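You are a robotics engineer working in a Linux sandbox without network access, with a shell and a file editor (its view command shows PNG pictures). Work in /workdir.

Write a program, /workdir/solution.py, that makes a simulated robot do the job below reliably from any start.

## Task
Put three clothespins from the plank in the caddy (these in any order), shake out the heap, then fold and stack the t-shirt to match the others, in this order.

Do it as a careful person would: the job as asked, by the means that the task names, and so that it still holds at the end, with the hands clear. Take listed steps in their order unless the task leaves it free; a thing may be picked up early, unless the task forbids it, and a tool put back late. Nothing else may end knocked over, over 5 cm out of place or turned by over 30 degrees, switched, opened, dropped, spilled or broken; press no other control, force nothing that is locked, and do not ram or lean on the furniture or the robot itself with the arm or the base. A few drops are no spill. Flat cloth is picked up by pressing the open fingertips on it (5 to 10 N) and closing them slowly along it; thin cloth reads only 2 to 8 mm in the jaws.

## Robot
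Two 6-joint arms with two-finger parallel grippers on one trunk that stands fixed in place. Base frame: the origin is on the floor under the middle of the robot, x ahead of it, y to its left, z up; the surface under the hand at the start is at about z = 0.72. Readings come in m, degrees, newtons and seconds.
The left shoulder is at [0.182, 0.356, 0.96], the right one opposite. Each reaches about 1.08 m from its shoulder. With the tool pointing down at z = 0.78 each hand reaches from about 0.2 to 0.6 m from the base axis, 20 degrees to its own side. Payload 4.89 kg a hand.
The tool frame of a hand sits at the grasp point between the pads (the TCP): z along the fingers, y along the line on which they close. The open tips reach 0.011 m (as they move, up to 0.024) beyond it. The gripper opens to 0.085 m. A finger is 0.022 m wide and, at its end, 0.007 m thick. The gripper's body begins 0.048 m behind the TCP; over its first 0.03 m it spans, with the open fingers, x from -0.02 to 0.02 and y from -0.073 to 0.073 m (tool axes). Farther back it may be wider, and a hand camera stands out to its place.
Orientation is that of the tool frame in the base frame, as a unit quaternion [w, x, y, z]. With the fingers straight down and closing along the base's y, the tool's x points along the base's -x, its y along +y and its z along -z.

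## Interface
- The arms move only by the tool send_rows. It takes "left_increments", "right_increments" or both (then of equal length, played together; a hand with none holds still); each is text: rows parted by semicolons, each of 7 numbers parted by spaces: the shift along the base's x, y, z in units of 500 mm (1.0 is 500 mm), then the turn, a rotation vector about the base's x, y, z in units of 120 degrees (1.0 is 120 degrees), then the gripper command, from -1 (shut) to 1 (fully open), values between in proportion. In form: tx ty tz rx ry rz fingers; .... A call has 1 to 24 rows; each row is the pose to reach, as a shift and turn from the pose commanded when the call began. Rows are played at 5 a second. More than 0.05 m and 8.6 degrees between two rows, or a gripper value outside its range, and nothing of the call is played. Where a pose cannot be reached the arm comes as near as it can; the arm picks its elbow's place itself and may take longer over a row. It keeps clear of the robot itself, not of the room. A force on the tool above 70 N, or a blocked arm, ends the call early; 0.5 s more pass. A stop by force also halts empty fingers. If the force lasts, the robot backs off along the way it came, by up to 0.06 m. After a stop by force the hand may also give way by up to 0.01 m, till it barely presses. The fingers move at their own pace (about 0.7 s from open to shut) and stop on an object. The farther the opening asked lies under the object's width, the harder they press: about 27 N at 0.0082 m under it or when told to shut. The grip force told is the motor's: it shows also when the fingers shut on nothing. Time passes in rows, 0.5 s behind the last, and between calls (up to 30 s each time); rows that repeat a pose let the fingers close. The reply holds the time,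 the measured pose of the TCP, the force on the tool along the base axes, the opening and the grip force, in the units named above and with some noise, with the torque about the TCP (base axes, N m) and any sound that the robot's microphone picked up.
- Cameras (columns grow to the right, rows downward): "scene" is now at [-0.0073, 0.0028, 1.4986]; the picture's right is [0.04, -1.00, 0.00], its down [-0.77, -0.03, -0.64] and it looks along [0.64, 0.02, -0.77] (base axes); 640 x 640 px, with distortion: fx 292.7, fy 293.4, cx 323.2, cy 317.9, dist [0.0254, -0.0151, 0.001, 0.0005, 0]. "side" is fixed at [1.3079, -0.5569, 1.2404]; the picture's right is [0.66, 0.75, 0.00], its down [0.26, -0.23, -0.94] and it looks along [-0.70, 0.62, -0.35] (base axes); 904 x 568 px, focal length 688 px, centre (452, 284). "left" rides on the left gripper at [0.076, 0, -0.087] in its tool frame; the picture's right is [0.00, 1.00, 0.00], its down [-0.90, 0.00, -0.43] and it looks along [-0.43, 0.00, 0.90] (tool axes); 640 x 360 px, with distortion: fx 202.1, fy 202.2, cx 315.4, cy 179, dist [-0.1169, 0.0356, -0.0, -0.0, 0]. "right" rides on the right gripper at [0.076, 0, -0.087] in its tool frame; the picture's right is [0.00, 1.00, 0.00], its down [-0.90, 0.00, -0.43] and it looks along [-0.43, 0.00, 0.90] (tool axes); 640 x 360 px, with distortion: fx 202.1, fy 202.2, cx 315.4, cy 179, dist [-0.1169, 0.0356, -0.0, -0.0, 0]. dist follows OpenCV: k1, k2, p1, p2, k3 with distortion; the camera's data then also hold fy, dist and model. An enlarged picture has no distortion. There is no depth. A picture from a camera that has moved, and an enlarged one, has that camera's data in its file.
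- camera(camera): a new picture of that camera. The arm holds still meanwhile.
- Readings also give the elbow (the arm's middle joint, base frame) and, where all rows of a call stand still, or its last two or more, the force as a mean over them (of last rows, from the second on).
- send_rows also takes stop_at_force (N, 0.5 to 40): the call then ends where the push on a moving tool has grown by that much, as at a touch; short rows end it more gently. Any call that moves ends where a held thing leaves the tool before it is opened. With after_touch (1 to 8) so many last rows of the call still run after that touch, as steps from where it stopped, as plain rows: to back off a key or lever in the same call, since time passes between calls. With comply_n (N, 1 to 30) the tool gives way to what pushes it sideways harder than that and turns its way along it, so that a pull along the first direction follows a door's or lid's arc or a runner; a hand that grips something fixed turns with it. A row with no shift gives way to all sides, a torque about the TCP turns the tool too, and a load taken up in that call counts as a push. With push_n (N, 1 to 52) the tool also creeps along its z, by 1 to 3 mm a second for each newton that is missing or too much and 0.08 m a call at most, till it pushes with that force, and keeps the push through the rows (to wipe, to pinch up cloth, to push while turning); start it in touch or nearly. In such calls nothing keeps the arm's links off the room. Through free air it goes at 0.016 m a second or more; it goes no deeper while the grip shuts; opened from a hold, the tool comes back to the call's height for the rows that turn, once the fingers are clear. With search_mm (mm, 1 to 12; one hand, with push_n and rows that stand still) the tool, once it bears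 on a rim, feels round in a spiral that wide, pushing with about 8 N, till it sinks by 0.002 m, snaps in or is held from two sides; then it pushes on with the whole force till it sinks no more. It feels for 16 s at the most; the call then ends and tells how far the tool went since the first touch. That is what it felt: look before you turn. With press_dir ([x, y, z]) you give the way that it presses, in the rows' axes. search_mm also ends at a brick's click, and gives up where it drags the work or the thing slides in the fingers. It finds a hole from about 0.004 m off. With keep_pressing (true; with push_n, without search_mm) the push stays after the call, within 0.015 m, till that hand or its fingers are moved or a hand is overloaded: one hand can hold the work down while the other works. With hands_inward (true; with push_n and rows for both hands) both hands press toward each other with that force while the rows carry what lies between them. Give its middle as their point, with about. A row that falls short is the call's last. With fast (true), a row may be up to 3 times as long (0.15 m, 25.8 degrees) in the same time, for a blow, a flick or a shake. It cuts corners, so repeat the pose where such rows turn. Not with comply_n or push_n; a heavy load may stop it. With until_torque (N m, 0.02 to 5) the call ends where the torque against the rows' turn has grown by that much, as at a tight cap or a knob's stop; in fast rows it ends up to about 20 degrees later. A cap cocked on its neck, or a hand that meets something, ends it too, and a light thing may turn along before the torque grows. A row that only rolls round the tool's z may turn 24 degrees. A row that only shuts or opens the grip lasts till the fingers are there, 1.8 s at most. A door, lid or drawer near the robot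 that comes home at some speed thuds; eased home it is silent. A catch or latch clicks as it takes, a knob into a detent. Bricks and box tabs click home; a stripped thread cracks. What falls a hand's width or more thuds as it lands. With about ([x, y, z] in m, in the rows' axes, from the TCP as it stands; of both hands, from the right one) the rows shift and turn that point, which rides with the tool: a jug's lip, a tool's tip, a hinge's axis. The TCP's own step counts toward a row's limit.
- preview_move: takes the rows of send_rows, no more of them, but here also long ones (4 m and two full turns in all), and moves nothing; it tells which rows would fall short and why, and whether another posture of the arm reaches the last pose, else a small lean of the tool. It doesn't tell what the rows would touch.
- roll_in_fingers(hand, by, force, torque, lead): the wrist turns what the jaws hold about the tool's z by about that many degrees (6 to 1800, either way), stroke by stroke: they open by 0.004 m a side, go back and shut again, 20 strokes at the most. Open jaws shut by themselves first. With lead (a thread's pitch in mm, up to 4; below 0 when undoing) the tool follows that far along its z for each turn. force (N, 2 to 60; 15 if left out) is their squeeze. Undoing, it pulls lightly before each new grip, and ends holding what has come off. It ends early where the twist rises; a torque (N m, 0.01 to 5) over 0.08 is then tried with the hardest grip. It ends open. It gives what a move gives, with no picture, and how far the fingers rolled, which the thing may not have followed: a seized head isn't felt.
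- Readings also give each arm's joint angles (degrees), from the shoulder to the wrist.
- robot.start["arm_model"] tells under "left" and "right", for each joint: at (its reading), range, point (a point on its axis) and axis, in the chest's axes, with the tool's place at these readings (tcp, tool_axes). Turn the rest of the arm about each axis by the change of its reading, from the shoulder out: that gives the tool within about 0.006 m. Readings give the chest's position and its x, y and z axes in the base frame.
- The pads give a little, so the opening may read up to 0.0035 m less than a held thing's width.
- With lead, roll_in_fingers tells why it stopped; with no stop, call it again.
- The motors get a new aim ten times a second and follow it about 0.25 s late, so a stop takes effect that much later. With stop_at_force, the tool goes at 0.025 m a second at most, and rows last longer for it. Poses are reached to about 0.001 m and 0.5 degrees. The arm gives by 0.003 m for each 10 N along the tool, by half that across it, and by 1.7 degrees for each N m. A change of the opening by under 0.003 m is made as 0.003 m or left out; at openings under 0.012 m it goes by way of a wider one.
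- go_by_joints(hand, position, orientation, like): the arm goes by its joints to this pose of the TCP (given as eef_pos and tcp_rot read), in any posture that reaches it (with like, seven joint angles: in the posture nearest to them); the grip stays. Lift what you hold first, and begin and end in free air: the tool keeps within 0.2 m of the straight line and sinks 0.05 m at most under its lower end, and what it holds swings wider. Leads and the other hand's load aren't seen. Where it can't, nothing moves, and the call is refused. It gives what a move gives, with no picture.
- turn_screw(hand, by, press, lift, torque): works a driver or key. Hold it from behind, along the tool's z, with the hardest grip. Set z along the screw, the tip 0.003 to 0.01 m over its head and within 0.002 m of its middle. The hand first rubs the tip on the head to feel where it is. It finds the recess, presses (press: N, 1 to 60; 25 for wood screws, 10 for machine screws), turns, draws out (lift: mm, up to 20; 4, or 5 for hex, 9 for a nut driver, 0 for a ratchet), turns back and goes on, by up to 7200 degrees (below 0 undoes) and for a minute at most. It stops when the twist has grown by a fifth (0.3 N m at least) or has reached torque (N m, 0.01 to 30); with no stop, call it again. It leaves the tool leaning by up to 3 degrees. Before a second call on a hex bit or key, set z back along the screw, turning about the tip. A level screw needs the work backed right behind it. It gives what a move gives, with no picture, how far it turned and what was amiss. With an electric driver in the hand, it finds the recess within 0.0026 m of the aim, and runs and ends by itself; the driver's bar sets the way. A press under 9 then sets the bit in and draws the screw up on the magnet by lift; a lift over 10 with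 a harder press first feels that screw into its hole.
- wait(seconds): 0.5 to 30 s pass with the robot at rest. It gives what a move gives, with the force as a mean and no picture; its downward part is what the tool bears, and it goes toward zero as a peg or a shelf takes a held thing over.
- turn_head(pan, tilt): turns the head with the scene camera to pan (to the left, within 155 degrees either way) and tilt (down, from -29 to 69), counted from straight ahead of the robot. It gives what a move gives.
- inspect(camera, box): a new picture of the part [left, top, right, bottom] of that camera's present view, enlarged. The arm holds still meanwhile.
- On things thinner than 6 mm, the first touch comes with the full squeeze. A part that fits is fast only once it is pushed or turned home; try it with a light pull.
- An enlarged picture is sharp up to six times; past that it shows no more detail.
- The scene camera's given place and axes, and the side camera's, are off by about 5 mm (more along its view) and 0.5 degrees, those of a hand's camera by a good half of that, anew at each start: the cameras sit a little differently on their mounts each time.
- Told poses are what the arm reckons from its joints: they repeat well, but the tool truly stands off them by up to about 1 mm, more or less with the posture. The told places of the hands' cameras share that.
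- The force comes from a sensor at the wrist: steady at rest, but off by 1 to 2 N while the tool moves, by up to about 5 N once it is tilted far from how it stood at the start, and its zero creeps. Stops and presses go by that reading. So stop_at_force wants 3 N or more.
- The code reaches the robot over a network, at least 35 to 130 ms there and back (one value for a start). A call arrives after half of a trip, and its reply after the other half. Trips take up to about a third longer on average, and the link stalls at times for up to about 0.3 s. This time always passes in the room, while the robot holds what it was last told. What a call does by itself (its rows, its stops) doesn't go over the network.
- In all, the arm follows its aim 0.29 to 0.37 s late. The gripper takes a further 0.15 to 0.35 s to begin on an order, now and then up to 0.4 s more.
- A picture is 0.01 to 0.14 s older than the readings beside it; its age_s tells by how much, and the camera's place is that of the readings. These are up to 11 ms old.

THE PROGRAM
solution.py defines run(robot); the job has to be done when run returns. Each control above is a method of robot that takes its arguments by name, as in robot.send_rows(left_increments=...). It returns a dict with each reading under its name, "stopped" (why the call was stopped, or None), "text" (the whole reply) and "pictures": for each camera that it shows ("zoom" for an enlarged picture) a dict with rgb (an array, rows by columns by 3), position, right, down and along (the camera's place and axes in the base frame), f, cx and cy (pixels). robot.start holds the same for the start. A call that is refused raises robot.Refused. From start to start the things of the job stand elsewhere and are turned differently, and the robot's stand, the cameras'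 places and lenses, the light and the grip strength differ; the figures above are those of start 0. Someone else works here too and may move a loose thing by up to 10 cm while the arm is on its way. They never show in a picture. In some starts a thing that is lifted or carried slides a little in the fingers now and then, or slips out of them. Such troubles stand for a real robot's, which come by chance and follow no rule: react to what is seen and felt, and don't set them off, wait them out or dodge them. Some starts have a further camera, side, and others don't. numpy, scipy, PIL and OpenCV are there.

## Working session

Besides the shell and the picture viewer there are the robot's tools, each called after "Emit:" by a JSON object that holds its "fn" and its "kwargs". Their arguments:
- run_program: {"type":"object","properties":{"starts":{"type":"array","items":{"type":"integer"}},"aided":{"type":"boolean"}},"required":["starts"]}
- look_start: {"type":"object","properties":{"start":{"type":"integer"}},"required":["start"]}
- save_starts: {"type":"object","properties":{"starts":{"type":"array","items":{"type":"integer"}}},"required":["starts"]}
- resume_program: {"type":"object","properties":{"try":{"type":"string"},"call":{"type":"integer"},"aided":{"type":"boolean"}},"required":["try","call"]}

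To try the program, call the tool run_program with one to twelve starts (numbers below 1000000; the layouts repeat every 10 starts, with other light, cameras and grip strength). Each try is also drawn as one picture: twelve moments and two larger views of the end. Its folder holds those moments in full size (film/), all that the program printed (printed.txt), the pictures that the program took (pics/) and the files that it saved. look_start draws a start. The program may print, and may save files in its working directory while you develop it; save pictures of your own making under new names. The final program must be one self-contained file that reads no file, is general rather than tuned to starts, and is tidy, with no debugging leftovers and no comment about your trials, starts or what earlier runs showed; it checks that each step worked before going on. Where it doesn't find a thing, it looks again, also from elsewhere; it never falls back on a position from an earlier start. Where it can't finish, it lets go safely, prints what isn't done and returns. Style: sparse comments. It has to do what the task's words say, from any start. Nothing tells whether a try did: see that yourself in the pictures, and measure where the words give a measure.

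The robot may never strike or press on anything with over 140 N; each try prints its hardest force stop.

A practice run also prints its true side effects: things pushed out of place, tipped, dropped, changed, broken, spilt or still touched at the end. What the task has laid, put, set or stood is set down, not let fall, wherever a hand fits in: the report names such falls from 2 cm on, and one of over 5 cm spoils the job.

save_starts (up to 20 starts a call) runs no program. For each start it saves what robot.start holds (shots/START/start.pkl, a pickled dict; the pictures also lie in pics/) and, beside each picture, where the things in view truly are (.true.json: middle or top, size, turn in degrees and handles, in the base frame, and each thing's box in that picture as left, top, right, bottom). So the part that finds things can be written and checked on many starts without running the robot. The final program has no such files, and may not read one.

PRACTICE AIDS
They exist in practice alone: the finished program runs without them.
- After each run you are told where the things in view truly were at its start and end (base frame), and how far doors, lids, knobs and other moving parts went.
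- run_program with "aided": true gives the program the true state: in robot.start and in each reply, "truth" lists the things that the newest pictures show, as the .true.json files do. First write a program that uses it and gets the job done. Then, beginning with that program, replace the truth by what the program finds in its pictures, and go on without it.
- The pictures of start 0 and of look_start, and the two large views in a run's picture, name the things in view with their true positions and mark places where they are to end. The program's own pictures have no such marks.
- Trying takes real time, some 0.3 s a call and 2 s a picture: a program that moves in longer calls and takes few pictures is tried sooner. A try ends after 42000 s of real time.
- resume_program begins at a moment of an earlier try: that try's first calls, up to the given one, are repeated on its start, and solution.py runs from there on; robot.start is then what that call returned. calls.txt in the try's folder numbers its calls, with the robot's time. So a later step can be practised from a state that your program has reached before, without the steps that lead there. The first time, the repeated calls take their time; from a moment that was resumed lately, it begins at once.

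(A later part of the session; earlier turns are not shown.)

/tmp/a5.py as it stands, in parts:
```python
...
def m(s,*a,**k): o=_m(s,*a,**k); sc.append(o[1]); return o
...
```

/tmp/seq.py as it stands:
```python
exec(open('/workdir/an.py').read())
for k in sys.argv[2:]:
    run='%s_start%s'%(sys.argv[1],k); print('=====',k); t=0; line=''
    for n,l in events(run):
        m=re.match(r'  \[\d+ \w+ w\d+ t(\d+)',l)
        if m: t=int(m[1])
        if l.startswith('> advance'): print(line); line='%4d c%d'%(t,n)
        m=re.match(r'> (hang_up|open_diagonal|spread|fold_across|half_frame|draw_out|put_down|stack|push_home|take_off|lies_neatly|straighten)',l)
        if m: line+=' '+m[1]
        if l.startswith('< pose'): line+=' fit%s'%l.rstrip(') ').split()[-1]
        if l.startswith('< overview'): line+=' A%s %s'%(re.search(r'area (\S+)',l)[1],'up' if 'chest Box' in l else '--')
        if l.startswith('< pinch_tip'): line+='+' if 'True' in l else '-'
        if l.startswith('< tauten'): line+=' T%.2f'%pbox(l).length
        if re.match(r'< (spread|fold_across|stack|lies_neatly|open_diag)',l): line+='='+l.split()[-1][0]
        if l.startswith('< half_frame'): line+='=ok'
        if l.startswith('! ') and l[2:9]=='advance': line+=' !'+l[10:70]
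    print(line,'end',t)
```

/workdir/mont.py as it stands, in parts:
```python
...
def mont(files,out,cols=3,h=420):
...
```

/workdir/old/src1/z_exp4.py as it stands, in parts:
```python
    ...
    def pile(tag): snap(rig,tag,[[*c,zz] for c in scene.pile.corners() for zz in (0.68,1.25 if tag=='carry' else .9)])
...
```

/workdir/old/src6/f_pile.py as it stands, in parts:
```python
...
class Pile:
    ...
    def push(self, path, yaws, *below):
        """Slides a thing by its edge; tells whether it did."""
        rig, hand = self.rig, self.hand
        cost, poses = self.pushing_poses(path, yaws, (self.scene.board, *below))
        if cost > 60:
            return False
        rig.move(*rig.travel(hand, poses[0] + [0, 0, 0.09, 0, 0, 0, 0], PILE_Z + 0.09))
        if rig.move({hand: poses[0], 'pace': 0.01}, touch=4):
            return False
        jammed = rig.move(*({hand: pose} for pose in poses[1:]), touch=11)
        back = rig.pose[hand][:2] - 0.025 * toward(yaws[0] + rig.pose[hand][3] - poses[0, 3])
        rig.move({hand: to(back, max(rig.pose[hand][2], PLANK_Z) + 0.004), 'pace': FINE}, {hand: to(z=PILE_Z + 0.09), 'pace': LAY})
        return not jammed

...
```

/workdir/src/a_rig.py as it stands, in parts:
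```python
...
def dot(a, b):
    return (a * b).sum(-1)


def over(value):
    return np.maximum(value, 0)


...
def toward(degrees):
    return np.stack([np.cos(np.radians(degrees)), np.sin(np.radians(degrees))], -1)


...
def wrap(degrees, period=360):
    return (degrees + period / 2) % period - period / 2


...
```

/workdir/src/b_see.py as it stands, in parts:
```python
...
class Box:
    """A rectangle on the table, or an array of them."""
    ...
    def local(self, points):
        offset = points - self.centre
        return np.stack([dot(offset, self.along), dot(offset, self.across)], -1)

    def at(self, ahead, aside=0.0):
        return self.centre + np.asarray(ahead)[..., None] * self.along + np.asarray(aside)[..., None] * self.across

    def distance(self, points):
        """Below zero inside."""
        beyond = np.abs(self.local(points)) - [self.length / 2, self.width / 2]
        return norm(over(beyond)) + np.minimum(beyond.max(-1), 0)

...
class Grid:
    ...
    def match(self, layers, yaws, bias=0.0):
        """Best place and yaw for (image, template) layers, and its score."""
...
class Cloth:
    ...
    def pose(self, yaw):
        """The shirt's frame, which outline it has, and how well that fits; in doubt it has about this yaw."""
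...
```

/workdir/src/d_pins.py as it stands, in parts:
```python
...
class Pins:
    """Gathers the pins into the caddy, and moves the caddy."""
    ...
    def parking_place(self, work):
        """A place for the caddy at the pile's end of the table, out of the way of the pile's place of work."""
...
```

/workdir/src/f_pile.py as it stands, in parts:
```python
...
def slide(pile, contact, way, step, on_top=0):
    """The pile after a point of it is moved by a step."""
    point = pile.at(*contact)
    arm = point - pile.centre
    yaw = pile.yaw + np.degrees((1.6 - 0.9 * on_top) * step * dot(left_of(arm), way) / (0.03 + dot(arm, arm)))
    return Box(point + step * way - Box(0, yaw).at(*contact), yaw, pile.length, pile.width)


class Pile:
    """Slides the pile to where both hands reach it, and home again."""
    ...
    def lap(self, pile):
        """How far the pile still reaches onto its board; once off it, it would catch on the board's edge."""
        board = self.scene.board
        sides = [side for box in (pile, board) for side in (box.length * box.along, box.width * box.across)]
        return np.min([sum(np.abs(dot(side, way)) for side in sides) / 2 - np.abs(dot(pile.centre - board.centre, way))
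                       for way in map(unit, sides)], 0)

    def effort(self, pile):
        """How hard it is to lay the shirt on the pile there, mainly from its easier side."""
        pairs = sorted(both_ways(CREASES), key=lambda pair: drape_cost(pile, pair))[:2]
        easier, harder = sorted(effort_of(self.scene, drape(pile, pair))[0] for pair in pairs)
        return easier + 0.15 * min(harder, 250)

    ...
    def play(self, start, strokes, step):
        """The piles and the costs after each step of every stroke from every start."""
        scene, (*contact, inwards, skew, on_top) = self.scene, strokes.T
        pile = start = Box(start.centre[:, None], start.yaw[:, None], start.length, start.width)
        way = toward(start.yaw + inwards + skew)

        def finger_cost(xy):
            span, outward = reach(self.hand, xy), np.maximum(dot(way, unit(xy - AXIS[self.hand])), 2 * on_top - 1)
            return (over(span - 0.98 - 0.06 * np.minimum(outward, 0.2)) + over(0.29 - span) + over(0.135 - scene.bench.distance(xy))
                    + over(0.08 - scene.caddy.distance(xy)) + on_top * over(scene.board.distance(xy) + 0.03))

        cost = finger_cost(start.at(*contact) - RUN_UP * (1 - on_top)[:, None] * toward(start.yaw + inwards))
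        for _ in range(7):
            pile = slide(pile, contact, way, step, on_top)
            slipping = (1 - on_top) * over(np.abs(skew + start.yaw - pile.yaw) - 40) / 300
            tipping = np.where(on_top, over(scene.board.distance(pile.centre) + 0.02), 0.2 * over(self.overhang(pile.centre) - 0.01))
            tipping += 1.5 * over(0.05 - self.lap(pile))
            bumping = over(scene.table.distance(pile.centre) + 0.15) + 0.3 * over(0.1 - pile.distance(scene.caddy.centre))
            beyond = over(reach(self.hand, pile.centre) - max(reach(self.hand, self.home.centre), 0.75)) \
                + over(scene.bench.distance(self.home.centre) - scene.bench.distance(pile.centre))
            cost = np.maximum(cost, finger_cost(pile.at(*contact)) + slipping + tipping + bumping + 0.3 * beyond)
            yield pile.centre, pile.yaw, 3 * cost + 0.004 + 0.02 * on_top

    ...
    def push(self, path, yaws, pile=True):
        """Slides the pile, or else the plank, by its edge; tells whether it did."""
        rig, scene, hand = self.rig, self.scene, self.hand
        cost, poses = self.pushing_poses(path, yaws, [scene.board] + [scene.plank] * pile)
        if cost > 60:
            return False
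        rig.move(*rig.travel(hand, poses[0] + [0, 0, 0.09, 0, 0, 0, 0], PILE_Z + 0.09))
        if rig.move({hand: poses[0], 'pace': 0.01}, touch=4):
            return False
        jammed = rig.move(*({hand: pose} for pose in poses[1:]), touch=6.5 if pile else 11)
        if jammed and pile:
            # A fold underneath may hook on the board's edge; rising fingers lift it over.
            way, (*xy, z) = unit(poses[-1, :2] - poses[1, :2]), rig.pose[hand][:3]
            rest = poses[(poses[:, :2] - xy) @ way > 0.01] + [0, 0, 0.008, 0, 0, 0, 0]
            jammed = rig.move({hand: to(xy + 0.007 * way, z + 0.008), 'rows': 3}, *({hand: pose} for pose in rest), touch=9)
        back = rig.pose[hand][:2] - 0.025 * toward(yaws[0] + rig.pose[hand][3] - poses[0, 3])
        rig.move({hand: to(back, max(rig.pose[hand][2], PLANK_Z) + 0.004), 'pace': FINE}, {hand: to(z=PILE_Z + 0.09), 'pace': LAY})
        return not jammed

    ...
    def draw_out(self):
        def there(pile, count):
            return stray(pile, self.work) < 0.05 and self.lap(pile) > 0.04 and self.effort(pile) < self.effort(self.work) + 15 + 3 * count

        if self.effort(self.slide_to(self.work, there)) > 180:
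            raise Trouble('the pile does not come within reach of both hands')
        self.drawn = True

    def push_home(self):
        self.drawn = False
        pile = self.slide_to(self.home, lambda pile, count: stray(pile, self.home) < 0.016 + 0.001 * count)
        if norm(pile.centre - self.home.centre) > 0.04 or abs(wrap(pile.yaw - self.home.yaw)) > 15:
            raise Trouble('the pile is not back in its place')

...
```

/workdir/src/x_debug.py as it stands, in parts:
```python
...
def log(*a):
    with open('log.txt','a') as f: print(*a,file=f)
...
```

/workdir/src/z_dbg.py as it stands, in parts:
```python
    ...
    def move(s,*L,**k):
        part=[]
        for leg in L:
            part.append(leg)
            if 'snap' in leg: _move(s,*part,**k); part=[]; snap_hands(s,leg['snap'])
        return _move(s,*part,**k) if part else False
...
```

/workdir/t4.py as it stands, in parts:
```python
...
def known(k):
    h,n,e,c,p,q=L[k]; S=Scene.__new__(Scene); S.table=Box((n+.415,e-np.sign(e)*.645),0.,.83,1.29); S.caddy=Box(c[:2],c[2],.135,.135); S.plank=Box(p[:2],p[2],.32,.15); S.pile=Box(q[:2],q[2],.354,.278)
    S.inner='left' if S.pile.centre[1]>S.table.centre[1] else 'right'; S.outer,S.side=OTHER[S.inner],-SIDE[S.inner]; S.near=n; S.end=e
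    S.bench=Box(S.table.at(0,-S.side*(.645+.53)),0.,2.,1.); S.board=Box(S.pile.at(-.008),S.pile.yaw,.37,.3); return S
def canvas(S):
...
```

```bash
cd /workdir && python /tmp/tw.py 016 023 026 2>&1 | tail -50; ls runs | awk -F_ '{print $1}' | uniq -c | tail -15; cat src/layouts.py
```

```text
016_start0 tw 0.0150 plank ?  (0.01 0.17 29) (-0.12 -0.01 42) (-0.14 -0.01 73) (-0.17 -0.04 60)
016_start1 tw 0.0121 plank ?  (-0.04 0.20 -14) (-0.16 0.07 -18) (0.04 0.16 -23) (-0.12 0.10 -36)
016_start13 tw 0.0027 plank ?  (0.04 -0.21 -25) (0.06 -0.09 -66) (-0.01 -0.02 -84)
016_start16 tw 0.0084 plank ?  (-0.05 -0.19 -38) (-0.06 -0.05 -77) (-0.04 0.04 -92) (-0.02 0.07 -84)
016_start3 tw 0.0021 plank ?  (0.02 -0.19 -31) (0.05 -0.10 -70) (0.01 -0.04 -90) (-0.01 -0.03 -83)
016_start4 tw 0.0060 plank ?  (-0.03 0.19 28) (-0.15 0.06 55)
016_start5 tw 0.0171 plank ?  (-0.07 0.20 33) (-0.19 0.10 88) (-0.14 0.06 56) (-0.15 0.04 66) (-0.16 0.02 66)
016_start6 tw 0.0059 plank ?  (-0.04 -0.18 -40) (-0.04 -0.07 -75) (-0.02 0.07 -96) (0.03 0.09 -89) (0.01 0.09 -84)
016_start7 tw 0.0005 plank ?  (-0.08 0.15 23) (-0.12 0.22 54)
016_start9 tw 0.0055 plank ?  (-0.03 0.17 26) (-0.11 0.03 39)
023_start100 tw 0.0163 plank ?  (0.01 0.15 4) (0.00 0.07 7) (-0.04 0.13 28) (-0.08 0.16 45) (-0.17 0.01 38) (-0.13 -0.01 53)
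023_start101 tw 0.0046 plank ?  (0.01 0.18 14) (0.04 0.07 31) (-0.01 -0.02 50) (-0.05 0.04 52)
023_start102 tw 0.0000 plank ?  (-0.04 0.20 12) (-0.03 0.16 25)
023_start103 tw 0.0108 plank (array([-0.003, -0.003]), 0)  (-0.04 -0.21 -23) (0.05 -0.09 -44) (0.13 0.01 -60) (0.10 0.01 -77)
023_start104 tw 0.0097 plank ?  (-0.01 0.18 22) (-0.07 0.15 29) (-0.11 0.06 47) (-0.13 0.02 50)
023_start105 tw 0.0116 plank ?  (-0.00 0.16 17) (-0.00 -0.02 18) (-0.08 0.09 40) (-0.12 -0.01 56)
023_start106 tw 0.0122 plank (array([-0.002,  0.   ]), 0)  (-0.10 -0.18 -21) (-0.09 -0.00 -24) (-0.01 0.05 -58) (-0.06 0.03 -73)
023_start107 tw 0.0003 plank (array([ 0.007, -0.003]), 1)  (-0.02 0.22 18) (-0.09 0.18 33) (-0.13 0.16 37) (-0.07 0.18 43)
023_start108 tw 0.0136 plank ?  (-0.01 0.19 10) (-0.07 0.16 15) (-0.06 0.03 18) (-0.07 0.04 24) (-0.15 -0.00 36) (-0.11 -0.03 53)
023_start109 tw 0.0015 plank ?  (-0.02 0.18 15) (0.01 0.14 31) (-0.04 0.04 41)
026_start110 tw 0.0096 plank (array([ 0.003, -0.019]), 5)  (0.02 0.19 18) (-0.07 0.15 18) (-0.04 0.05 32) (-0.11 -0.05 46)
026_start111 tw 0.0012 plank (array([0.003, 0.005]), 0)  (0.02 0.22 18) (0.05 0.18 34) (-0.00 0.08 54) (-0.06 0.09 55)
026_start112 tw 0.0000 plank (array([-0.003, -0.004]), 0)  (0.04 0.19 19) (0.03 0.19 18) (0.03 0.21 24) (0.03 0.21 24) (0.05 0.19 34)
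026_start113 tw 0.0113 plank (array([-0.004, -0.006]), 0)  (-0.06 -0.22 -19) (0.01 -0.16 -53) (0.10 -0.02 -56) (0.07 -0.04 -74) (0.11 -0.00 -75)
026_start114 tw 0.0066 plank (array([-0.001,  0.004]), 0)  (-0.01 0.20 21) (-0.06 0.16 28) (-0.08 0.18 37) (-0.14 0.06 51)
026_start115 tw 0.0132 plank (array([ 0.001, -0.005]), -1)  (-0.02 0.14 -27) (-0.01 0.01 8) (-0.07 0.09 41) (-0.14 -0.01 52)
026_start116 tw 0.0043 plank (array([ 0.001, -0.001]), 1)  (-0.10 -0.18 -21) (-0.01 -0.07 -43) (0.06 0.02 -55) (-0.02 0.01 -72) (-0.03 0.04 -74)
026_start118 tw 0.0086 plank (array([ 0.04 , -0.073]), 24)  (0.00 0.20 4) (-0.11 0.16 12) (-0.03 0.02 20) (-0.05 0.02 37) (-0.10 -0.01 38) (-0.06 -0.02 50)
026_start119 tw 0.0024 plank ?  (-0.02 0.19 13) (-0.10 0.07 40)
026_start120 tw 0.0061 plank ?  (0.02 0.19 17) (-0.07 0.15 15) (-0.06 -0.01 20)
026_start128 tw 0.0084 plank (array([-0.016, -0.007]), -2)  (-0.01 0.18 14) (0.04 0.06 37) (0.01 0.11 44) (-0.03 0.00 44) (-0.07 0.02 52) (-0.10 -0.02 54)
      2 012
     12 013
      1 014
     10 015
     12 016
     12 017
      1 018
      1 019
      8 020
      8 021
      1 022
     10 023
      1 024
      8 025
     12 026
# heap, near, end, caddy, plank, pile
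LAYOUTS={0:((.668,-.204),.31,-.39,(.521,.262,-140),(.85,.435,0),(.933,.692,4)),1:((.589,-.317),.21,-.5,(.489,.235,23),(.759,.293,-1),(.838,.592,0)),
2:((.626,-.714),.25,-.85,(.59,-.027,172),(.766,-.028,0),(.851,.253,4)),3:((.785,.112),.255,.31,(.655,-.36,-108),(.545,-.52,0),(.508,-.81,183)),
4:((.687,-.353),.3,-.5,(.762,.195,64),(.86,.295,-4),(.925,.583,1)),5:((.586,-.268),.3,-.46,(.701,.299,126),(.85,.375,0),(.93,.63,0)),
6:((.784,.017),.26,.2,(.835,-.808,100),(.581,-.614,1),(.474,-.88,181)),7:((.627,-.486),.26,-.65,(.48,.06,-13),(.81,.16,5),(.84,.44,7)),
8:((.693,-.237),.31,-.39,(.458,.45,-15),(.834,.417,-6),(.917,.71,1)),9:((.596,-.39),.22,-.5,(.617,.219,-69),(.764,.318,-7),(.812,.601,8))}
```

```bash
cd /workdir && python /tmp/seq.py 026 110 111 112 113 114 115 116 117 118 119 120 128; cat /tmp/p2.py; cat an.py
```

```text
===== 110

 115 c64 A0.062 -- fit0.419 hang_up++ open_diagonal T0.62+=F T0.42
 185 c98 A0.199 -- fit0.705 spread=T
 214 c108 A0.257 up fit0.775 fold_across=T
 243 c118 A0.185 up fit0.837 half_frame spread=T
 272 c128 A0.276 up fit0.789 fold_across=T
 295 c138 A0.182 up fit0.889 half_frame=ok draw_out
 368 c166 A0.180 up fit0.869 half_frame=ok stack=T lies_neatly=T push_home straighten end 530
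===== 111

 145 c82 A0.059 -- fit0.424 hang_up++ open_diagonal T0.68+=T T0.53
 220 c118 A0.309 up fit0.923 fold_across=T
 249 c128 A0.179 up fit0.903 half_frame=ok draw_out
 325 c158 A0.179 up fit0.905 half_frame=ok stack=T lies_neatly=T push_home straighten end 447
===== 112

 110 c62 A0.053 -- fit0.530 hang_up++ open_diagonal T0.67+=T T0.54
 181 c98 A0.285 up fit0.867 fold_across=T
 211 c109 A0.195 up fit0.843 half_frame spread=T
 239 c119 A0.263 up fit0.820 fold_across=T
 264 c129 A0.169 up fit0.866 half_frame=ok draw_out
 318 c157 A0.168 up fit0.865 half_frame=ok stack=T lies_neatly=T push_home straighten end 424
===== 113

 112 c63 A0.064 -- fit0.506 hang_up++ open_diagonal T0.69+=F T0.53
 180 c98 A0.288 up fit0.867 fold_across=T
 209 c109 A0.186 up fit0.893 half_frame=ok draw_out
 300 c144 A0.186 up fit0.895 half_frame=ok stack=T lies_neatly=T push_home straighten end 443
===== 114

 116 c62 A0.056 -- fit0.513 hang_up++ open_diagonal T0.59+=F T0.53
 182 c95 A0.273 up fit0.773 fold_across=T
 210 c106 A0.177 up fit0.901 half_frame=ok draw_out
 274 c134 A0.177 up fit0.902 half_frame=ok stack=T lies_neatly=T push_home straighten end 447
===== 115

 130 c80 A0.065 -- fit0.549 hang_up++ open_diagonal T0.64+=T T0.52
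 198 c115 A0.276 up fit0.828 fold_across=T
 220 c125 A0.178 up fit0.891 half_frame=ok draw_out
 302 c155 A0.177 up fit0.887 half_frame=ok stack=T lies_neatly=T push_home straighten end 441
===== 116

 108 c61 A0.063 -- fit0.482 hang_up++ open_diagonal T0.67+=F T0.53
 176 c96 A0.275 up fit0.836 fold_across=F spread=T
 211 c107 A0.295 up fit0.837 fold_across=T
 236 c117 A0.173 up fit0.899 half_frame=ok draw_out
 330 c152 A0.173 up fit0.903 half_frame=ok stack=T lies_neatly=T push_home straighten end 462
===== 117

 112 c62 A0.059 -- fit0.504 hang_up++ open_diagonal T0.60+=F T0.44
 182 c94 A0.175 -- fit0.555 hang_up++ open_diagonal T0.70+=F T0.39
 259 c131 A0.239 -- fit0.749 spread=T
 298 c142 A0.238 -- fit0.744 spread=T
 330 c152 A0.234 -- fit0.730 spread=T
 360 c163 A0.297 -- fit0.909 spread=T
 385 c173 A0.284 up fit0.829 fold_across=T
 413 c183 A0.172 up fit0.862 half_frame spread=T end 449
===== 118

 140 c85 A0.060 -- fit0.507 hang_up++ open_diagonal T0.66+=T T0.51
 203 c120 A0.274 up fit0.833 fold_across=T
 226 c130 A0.180 up fit0.909 half_frame=ok draw_out
 327 c176 A0.181 up fit0.912 half_frame=ok stack=T lies_neatly=T push_home push_home straighten end 538
===== 119

 106 c62 A0.049 -- fit0.535 hang_up++ open_diagonal T0.67+=T T0.48
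 177 c97 A0.276 up fit0.828 fold_across=T
 202 c107 A0.180 up fit0.867 half_frame=ok draw_out
 244 c124 A0.172 up fit0.858 half_frame spread=T
 273 c134 A0.171 up fit0.792 half_frame=ok stack=T lies_neatly=F push_home take_off put_down
 399 c191 A0.061 up fit0.330 hang_up+ !the shirt is not in sight put_down
 431 c206 A0.055 -- fit0.000 hang_up+ !the shirt is not in sight put_down
 462 c221 A0.052 -- fit0.000 hang_up+ !stopped in row 6 (right hand): the held thing left the tool; put_down
 482 c231 A0.050 -- fit0.000 hang_up+ !stopped in row 6 (right hand): the held thing left the tool; put_down
 502 c241 A0.051 -- fit0.000 hang_up+ !the shirt is not in sight put_down end 538
===== 120

 111 c62 A0.062 -- fit0.432 hang_up++ open_diagonal T0.59+=F T0.49
 174 c94 A0.258 up fit0.682 spread=T
 210 c106 A0.298 up fit0.818 fold_across=T
 239 c116 A0.162 up fit0.825 half_frame spread=T
 263 c126 A0.153 up fit0.819 half_frame spread=F hang_up++ open_diagonal T0.62+=T T0.46
 336 c159 A0.270 up fit0.805 fold_across=T
 359 c169 A0.179 up fit0.859 half_frame=ok draw_out !the pile is not in sight put_down end 444
===== 128

 119 c70 A0.062 -- fit0.520 hang_up++ open_diagonal T0.65+=T T0.53
 187 c105 A0.305 up fit0.891 fold_across=T
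 214 c115 A0.193 up fit0.885 half_frame=ok draw_out
 325 c163 A0.194 up fit0.880 half_frame=ok stack=T lies_neatly=T push_home straighten end 462
exec(open('/workdir/an.py').read())
ims=[]
for k in sys.argv[2:]:
    run='%s_start%s'%(sys.argv[1],k); ev=events(run)
    home=[pbox(l) for n,l in ev if l.startswith('< see_pile')][0]; plank=[pbox(l) for n,l in ev if l.startswith('= find_plank')][1]; board=Box(home.at(-.008),home.yaw,.37,.3)
    V=Box((home.centre+plank.centre)/2,180.); pile=home; on=False
    for i,(n,l) in enumerate(ev):
        if ' came ' in l: last=n
        if l.startswith('> draw_out'): on=True
        if on and (l.startswith('< see_pile') or l.startswith('! see_pile')):
            if l[0]=='<': pile=pbox(l)
            im,px=ortho(picn(run,last),V,PILE_Z-.015,.7,.8,.002)
            for b,c in ((board,(255,0,0)),(plank,(0,255,255)),(pile,(0,255,0))): cv2.polylines(im,[px(b.rim()[[0,1,3,2]])],True,c,1)
            ims.append(label(im,'%s %d'%(k,last)))
        if on and l.startswith('> stroke'):
            c=list(map(float,re.findall(r'-?\d+\.\d*',l))); p=pile.at(*c[:2]); cv2.arrowedLine(ims[-1],tuple(map(int,px(p))),tuple(map(int,px(p+c[5]*toward(pile.yaw+c[2]+c[3])))),(255,0,0) if not c[4] else (0,0,0),2)
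mont(ims,'v/m.jpg',6,310)
import sys,re,glob,os; sys.path.insert(0,'/workdir')
from t4 import *
def events(run):
    """(call number, text) for each log line"""
    n=0; out=[]
    for l in open(f'/workdir/runs/{run}/log.txt').read().split('\n'):
        m=re.match(r'  \[(\d+) ',l)
        if m: n=int(m[1])
        out.append((n,l))
    return out
def picn(run,n):
    calls=[m for m,l in events(run) if re.match(r'  \[\d+ (came|insp)',l)]; files=[f for f in sorted(glob.glob(f'/workdir/runs/{run}/pics/*.png')) if '/000_' not in f]
    return pic(files[calls.index(n)])
def pbox(l):
    m=re.search(r'Box\(\[ *(\S+) +(\S+?) *\] (\S+) (\S+) (\S+?)\)',l); v=list(map(float,m.groups())); return Box(v[:2],*v[2:])
def ortho(p,B,z,L=.52,W=.46,cell=.001):
    g=Grid(Box(B.centre,B.yaw,L,W),cell); im=g.warp(p,z).astype(np.uint8)[...,::-1].copy()
    def px(xy): return np.round((g.box.local(np.array(xy))+[L/2,W/2])/cell)[...,::-1].astype(np.int32)
    return im,px
def label(im,t): cv2.putText(im,t,(5,22),0,.7,(255,0,0),2); return im
def overviews(run):
    ev=events(run); out=[]; tag='start'
    for i,(n,l) in enumerate(ev):
        m=re.match(r'> (hang_up|spread|fold_across|draw_out|put_down|stack)',l)
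        if m: tag=m[1]
        if l.startswith('< overview'):
            ns=[m for m,t in ev[:i] if ' came ' in t][-2:]; out.append((tag,[picn(run,m) for m in ns],ev[i+2][1]))
    return out
def table_of(run): return [pbox(l) for n,l in events(run) if l.startswith('= find_table')][-1]
```

```bash
cd /workdir && python /tmp/p2.py 026 118 120 128
```

```text
(no output)
```

View /workdir/v/m.jpg

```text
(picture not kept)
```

```bash
cd /workdir && cp -r src old/src8 && python - <<'E'
import re
p='src/f_pile.py'; s=open(p).read()
old=s[s.index("        jammed = rig.move(*({hand: pose} for pose in poses[1:]), touch=6.5"):s.index("        back = rig.pose[hand][:2] - 0.025")]
s=s.replace(old,"        jammed = rig.move(*({hand: pose} for pose in poses[1:]), touch=11)\n")
s=s.replace("""            tipping += 1.5 * over(0.05 - self.lap(pile))
""","""            tipping += 1.5 * over(0.05 - self.lap(pile)) + self.shoving(pile, way)
""")
s=s.replace('''    def effort(self, pile):''','''    def shoving(self, pile, way):
        """Cost of sliding the pile onto the plank off its middle, where it dips and shoves the plank along."""
        board, plank = self.scene.board, self.scene.plank
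        crossing = (board.distance(pile.centre) > -0.02) & (plank.distance(pile.centre) > 0)
        onward = over(dot(way, plank.across) * np.sign(plank.across @ (plank.centre - board.centre)))
        return 0.6 * crossing * onward * over(np.abs(plank.local(pile.centre)[..., 0]) - 0.035)

    def effort(self, pile):''')
open(p,'w').write(s)
E
cat > /tmp/pp.py <<'E'
exec(open('/workdir/an.py').read())
rng=np.random.default_rng(int(sys.argv[1])); ims=[]
for k in (map(int,sys.argv[2:]) if sys.argv[2:] else range(10)):
    S=known(k)
    S.pile=Box(S.pile.centre+rng.normal(0,.004,2),S.pile.yaw+rng.normal(0,1.5),.354,.278); S.board=Box(S.pile.at(-.008),S.pile.yaw,.37,.3)
    P=Pile(None,S); N=Pins(None,S); S.caddy=Box(N.parking_place(P.work),S.caddy.yaw,.135,.135)
    im,px,box=canvas(S); box(P.work,(0,0,255),1); out=[]
    S.see_pile=lambda *a,**k:S.pile
    def stroke(contact,inwards,skew,on_top,length):
        p=p0=S.pile
        for _ in range(8): p=slide(p,contact,toward(p0.yaw+inwards+skew),length/8,on_top)
        p=Box(p.centre+rng.normal(0,.05*length,2),p.yaw+rng.normal(0,30*length),.354,.278)
        cv2.arrowedLine(im,tuple(map(int,px(p0.centre))),tuple(map(int,px(p.centre))),(0,150,0) if P.loaded else (255,0,0),1)
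        S.pile=p; out.append('%s(%.2f %.2f %d)'%('D' if on_top else '',*S.plank.local(p.centre),wrap(p.yaw-P.home.yaw))); return True
    P.stroke=stroke
    try:
        P.draw_out(); out.append('E%.0f/%.0f |'%(P.effort(S.pile),P.effort(P.work))); P.loaded=True; P.push_home()
    except Trouble as e: out.append(str(e))
    print(k,'home (%.2f %.2f)'%tuple(S.plank.local(P.home.centre)),*out,flush=True); ims.append(im)
mont(ims,'v/m.jpg',4,330)
E
time python /tmp/pp.py 0
```

```text
0 home (0.08 0.26) D(0.03 0.12 8) (0.02 0.00 5) (-0.07 0.06 42) (-0.12 -0.06 39) E28/28 | (-0.04 0.08 24) (0.08 0.20 10) (0.08 0.22 2) (0.09 0.26 -1)
1 home (0.07 0.30) D(-0.01 0.17 17) (0.02 0.08 29) (-0.07 0.11 66) E23/22 | (-0.03 0.17 55) (0.01 0.09 20) (0.03 0.22 -1) (0.08 0.29 -4) (0.07 0.30 0)
2 home (0.08 0.28) D(-0.03 0.19 7) (-0.04 0.21 29) E21/22 | (0.02 0.12 13) (0.08 0.30 5)
3 home (-0.05 -0.29) D(-0.05 -0.19 -5) (-0.01 -0.17 -3) (0.05 -0.02 -26) (0.13 0.02 -69) E25/27 | (0.08 -0.06 -29) (-0.03 -0.19 -14) (-0.06 -0.27 -4) (-0.05 -0.29 1)
4 home (0.05 0.29) D(-0.03 0.16 10) (-0.04 0.03 13) (-0.14 0.07 54) E24/23 | (-0.02 0.18 39) (0.05 0.21 23) (0.05 0.23 13) (0.05 0.27 2) (0.05 0.29 0)
5 home (0.07 0.25) D(-0.00 0.16 6) (-0.05 0.01 7) (-0.12 0.09 44) (-0.13 0.06 46) (-0.16 0.00 57) E20/20 | (-0.10 0.05 41) (0.07 0.10 20) (0.06 0.19 14) (0.07 0.25 0)
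6 home (-0.11 -0.26) D(-0.02 -0.15 -13) (-0.05 0.00 -18) (0.03 0.04 -46) (-0.05 0.03 -70) (-0.01 0.04 -68) E107/119 | (-0.05 -0.03 -29) (-0.04 -0.13 0) (-0.10 -0.25 -9) (-0.10 -0.27 0)
7 home (0.05 0.27) D(-0.00 0.18 16) (-0.03 0.14 27) E26/24 | (0.06 0.23 17) (0.06 0.26 -1)
8 home (0.05 0.30) D(-0.01 0.16 21) (0.01 0.01 22) (-0.08 0.08 43) (-0.10 0.01 52) (-0.10 -0.01 55) E29/30 | (-0.16 0.09 19) (0.03 0.13 0) (0.05 0.28 1) (0.05 0.30 0)
9 home (0.01 0.28) D(-0.04 0.15 26) (0.02 0.05 35) (-0.08 0.07 46) E27/23 | (-0.02 0.17 33) (0.04 0.22 18) (0.01 0.29 0)
real	1m36.513s
user	1m33.401s
sys	0m3.275s
```

```bash
cd /workdir && python - <<'E'
import re,glob,os
for f in sorted(glob.glob('runs/0[12]*/log.txt')):
    W=T=0; segs=[]; 
    for l in open(f):
        m=re.match(r'  \[(\d+) (\w+) w(\d+) t(\S+)\+(\S+)\]',l)
        if m: W+=int(m[3]); T=float(m[4])+float(m[5]); segs.append((T,W))
    if not segs: continue
    import numpy as np
    a=np.array(segs); marks=np.arange(0,T,60); w=np.interp(np.append(marks,T),a[:,0],a[:,1])
    if f.split('/')[1][:3] in ('014','018','019','022','023','024','025','026'): print(f.split('/')[1],'sim %.0f wall %.1fh'%(T,W/3600),' '.join('%.0f'%x for x in np.diff(w)/np.diff(np.append(marks,T))))
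E
```

```text
014_start8 sim 125 wall 0.4h 0 22 18
018_start36 sim 242 wall 0.0h 0 0 0 0 4
019_start36 sim 262 wall 0.0h 0 0 0 0 5
022_start48 sim 309 wall 0.0h 0 0 0 0 0 3
023_start100 sim 814 wall 5.2h 2 9 40 12 4 33 20 20 41 33 43 31 5 29
023_start101 sim 840 wall 6.1h 2 2 19 40 12 35 23 33 40 50 20 33 21 34 28
023_start102 sim 584 wall 4.5h 2 6 46 32 32 38 39 20 32 32
023_start103 sim 795 wall 5.3h 2 2 32 40 32 5 41 32 42 27 13 34 14 4
023_start104 sim 671 wall 5.1h 2 3 50 18 28 24 28 41 39 36 33 33
023_start105 sim 670 wall 4.7h 2 11 42 16 22 20 28 34 34 41 30 36
023_start106 sim 556 wall 2.5h 2 3 3 37 26 15 15 35 15 4
023_start107 sim 810 wall 5.7h 2 6 46 18 20 33 29 43 42 38 22 32 11 5
023_start108 sim 750 wall 5.2h 2 3 52 18 4 34 18 21 39 39 31 33 31
023_start109 sim 704 wall 5.5h 2 8 47 16 34 38 37 25 35 31 35 31
024_start109 sim 286 wall 0.2h 0 0 0 0 18
025_start50 sim 375 wall 0.4h 3 3 4 3 4 3 3
025_start53 sim 334 wall 0.3h 4 3 4 3 4 4
025_start54 sim 342 wall 0.3h 4 3 4 3 4 4
025_start55 sim 349 wall 0.3h 4 3 4 3 4 3
025_start58 sim 339 wall 0.3h 3 3 4 3 4 4
025_start68 sim 348 wall 0.3h 3 3 4 3 3 4
025_start78 sim 324 wall 0.3h 3 3 4 3 4 4
025_start88 sim 10 wall 0.0h 3
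026_start110 sim 533 wall 3.7h 3 3 64 39 56 6 22 21 7
026_start111 sim 449 wall 2.5h 3 3 27 44 16 34 23 5
026_start112 sim 427 wall 3.0h 3 4 60 36 23 42 10 3
026_start113 sim 445 wall 2.7h 3 3 57 22 5 46 20 13
026_start114 sim 451 wall 2.8h 3 4 54 23 24 34 22 5
026_start115 sim 444 wall 2.8h 3 3 49 35 6 43 27 6
026_start116 sim 465 wall 2.9h 3 6 57 38 6 36 27 6
026_start117 sim 451 wall 4.0h 3 3 64 42 55 25 33 32
026_start118 sim 541 wall 3.0h 3 3 39 43 6 37 30 10 7 4
026_start119 sim 541 wall 4.3h 3 8 58 21 49 32 23 38 28 74
026_start120 sim 446 wall 3.3h 3 5 55 40 49 36 5 5
026_start128 sim 465 wall 3.0h 3 3 59 30 6 43 27 9
```

```bash
cd /workdir && python /tmp/h2.py 026 2>&1 | tail -40; cat /tmp/h2.py
```

```text
110 1 hang_u fit 0.705 NO CHEST inked 0.00345 ['spread', 'pinch_line']
110 2 spread fit 0.775 necks [-0.161 -0.16 ] ends [0.428 0.452 0.375] inked 0.0060 ['fold_across', 'pinch_line']
110 3 fold_a fit 0.837 necks [-0.172 -0.183] ends [0.208 0.212 0.206] inked 0.0059 ['half_frame', 'spread']
110 4 spread fit 0.789 necks [-0.123 -0.151] ends [0.506 0.508 0.496] inked 0.0074 ['fold_across', 'pinch_line']
110 5 fold_a fit 0.889 necks [-0.177 -0.182] ends [0.186 0.192 0.194] inked 0.0069 ['half_frame', 'draw_out']
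111 1 hang_u fit 0.923 necks [-0.167 -0.166] ends [0.476 0.489 0.474] inked 0.0077 ['fold_across', 'pinch_line']
111 2 fold_a fit 0.903 necks [-0.174 -0.176] ends [0.192 0.195 0.193] inked 0.0061 ['half_frame', 'draw_out']
112 1 hang_u fit 0.867 necks [-0.151 -0.143] ends [0.453 0.415 0.403] inked 0.0052 ['fold_across', 'pinch_line']
112 2 fold_a fit 0.843 necks [-0.165 -0.167] ends [0.198 0.22  0.247] inked 0.0061 ['half_frame', 'spread']
112 3 spread fit 0.82 necks [-0.152 -0.158] ends [0.416 0.413 0.434] inked 0.0064 ['fold_across', 'pinch_line']
112 4 fold_a fit 0.866 necks [-0.17  -0.169] ends [0.177 0.179 0.186] inked 0.0061 ['half_frame', 'draw_out']
113 1 hang_u fit 0.867 necks [-0.165 -0.16 ] ends [0.449 0.463 0.451] inked 0.0060 ['fold_across', 'pinch_line']
113 2 fold_a fit 0.893 necks [-0.172 -0.175] ends [0.202 0.207 0.21 ] inked 0.0055 ['half_frame', 'draw_out']
114 1 hang_u fit 0.773 necks [-0.028 -0.084] ends [0.522 0.511 0.483] inked 0.0065 ['fold_across', 'pinch_line']
114 2 fold_a fit 0.901 necks [-0.17  -0.174] ends [0.189 0.193 0.198] inked 0.0056 ['half_frame', 'draw_out']
115 1 hang_u fit 0.828 necks [-0.162 -0.158] ends [0.434 0.4   0.399] inked 0.0056 ['fold_across', 'pinch_line']
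115 2 fold_a fit 0.891 necks [-0.174 -0.169] ends [0.183 0.187 0.188] inked 0.0054 ['half_frame', 'draw_out']
116 1 hang_u fit 0.836 necks [-0.166 -0.162] ends [0.425 0.41  0.413] inked 0.0054 ['fold_across', 'spread']
116 2 spread fit 0.837 necks [-0.158 -0.159] ends [0.486 0.503 0.503] inked 0.0052 ['fold_across', 'pinch_line']
116 3 fold_a fit 0.899 necks [-0.173 -0.172] ends [0.186 0.188 0.186] inked 0.0050 ['half_frame', 'draw_out']
117 2 hang_u fit 0.749 NO CHEST inked 0.00090 ['spread', 'pinch_line']
117 3 spread fit 0.744 NO CHEST inked 0.00072 ['spread', 'pinch_line']
117 4 spread fit 0.73 NO CHEST inked 0.00062 ['spread', 'pinch_line']
117 5 spread fit 0.909 NO CHEST inked 0.00081 ['spread', 'pinch_line']
117 6 spread fit 0.829 necks [-0.113 -0.136] ends [0.492 0.5   0.494] inked 0.0067 ['fold_across', 'pinch_line']
117 7 fold_a fit 0.862 necks [-0.132 -0.15 ] ends [0.197 0.199 0.207] inked 0.0070 ['half_frame', 'spread']
118 1 hang_u fit 0.833 necks [-0.146 -0.165] ends [0.431 0.409 0.39 ] inked 0.0063 ['fold_across', 'pinch_line']
118 2 fold_a fit 0.909 necks [-0.174 -0.175] ends [0.189 0.191 0.194] inked 0.0064 ['half_frame', 'draw_out']
119 1 hang_u fit 0.828 necks [-0.163 -0.162] ends [0.433 0.413 0.404] inked 0.0064 ['fold_across', 'pinch_line']
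119 2 fold_a fit 0.867 necks [-0.18  -0.181] ends [0.188 0.196 0.201] inked 0.0062 ['half_frame', 'draw_out']
119 4 spread fit 0.792 necks [-0.13  -0.146] ends [0.207 0.22  0.218] inked 0.0063 ['half_frame', 'stack']
120 1 hang_u fit 0.682 necks [-0.025 -0.036] ends [0.504 0.49  0.501] inked 0.0073 ['spread', 'pinch_line']
120 2 spread fit 0.818 necks [-0.129 -0.142] ends [0.505 0.495 0.494] inked 0.0067 ['fold_across', 'pinch_line']
120 3 fold_a fit 0.825 necks [-0.151 -0.147] ends [0.189 0.188 0.183] inked 0.0056 ['half_frame', 'spread']
120 4 spread fit 0.819 necks [-0.142 -0.144] ends [0.176 0.168 0.172] inked 0.0053 ['half_frame', 'spread']
120 5 hang_u fit 0.805 necks [-0.173 -0.177] ends [0.407 0.382 0.354] inked 0.0073 ['fold_across', 'pinch_line']
120 6 fold_a fit 0.859 necks [-0.181 -0.182] ends [0.178 0.194 0.202] inked 0.0060 ['half_frame', 'draw_out']
128 1 hang_u fit 0.891 necks [-0.164 -0.157] ends [0.466 0.507 0.469] inked 0.0070 ['fold_across', 'pinch_line']
128 2 fold_a fit 0.885 necks [-0.179 -0.175] ends [0.198 0.199 0.197] inked 0.0071 ['half_frame', 'draw_out']
exec(open('/workdir/an.py').read())
for run in sorted(r.split('/')[-1] for p in sys.argv[1:] for r in glob.glob('runs/%s_*'%p)):
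    T=table_of(run); g=Grid(T,.003,.01); ev=events(run); O=[i for i,(n,l) in enumerate(ev) if l.startswith('< overview')]
    for j,(tag,ps,line) in enumerate(overviews(run)):
        fit=float(line.rstrip(') ').split()[-1])
        if fit<.66 or tag=='draw_o' or tag=='draw_out': continue
        pile=[pbox(l) for n,l in ev[:O[j]] if l.startswith('< see_pile')][-1]
        c=Cloth(g,ps,TABLE_Z+.006,pile.distance(g.xy)>.04); F=pbox(line)
        nxt=[l.split()[1] for n,l in ev[O[j]:O[j]+7] if l.startswith('> ')][1:]
        if not c.chest: print(run[-3:],j,tag[:6],'fit',fit,'NO CHEST inked %.5f'%c.inked,nxt); continue
        necks=np.array([c.ends(F,0,a)[0] for a in (-.073,.073)]); hem=np.array([c.ends(F,0,a)[1] for a in (-.13,0,.13)])
        print(run[-3:],j,tag[:6],'fit',fit,'necks',necks,'ends',hem,'inked %.4f'%c.inked,nxt[:2])
```

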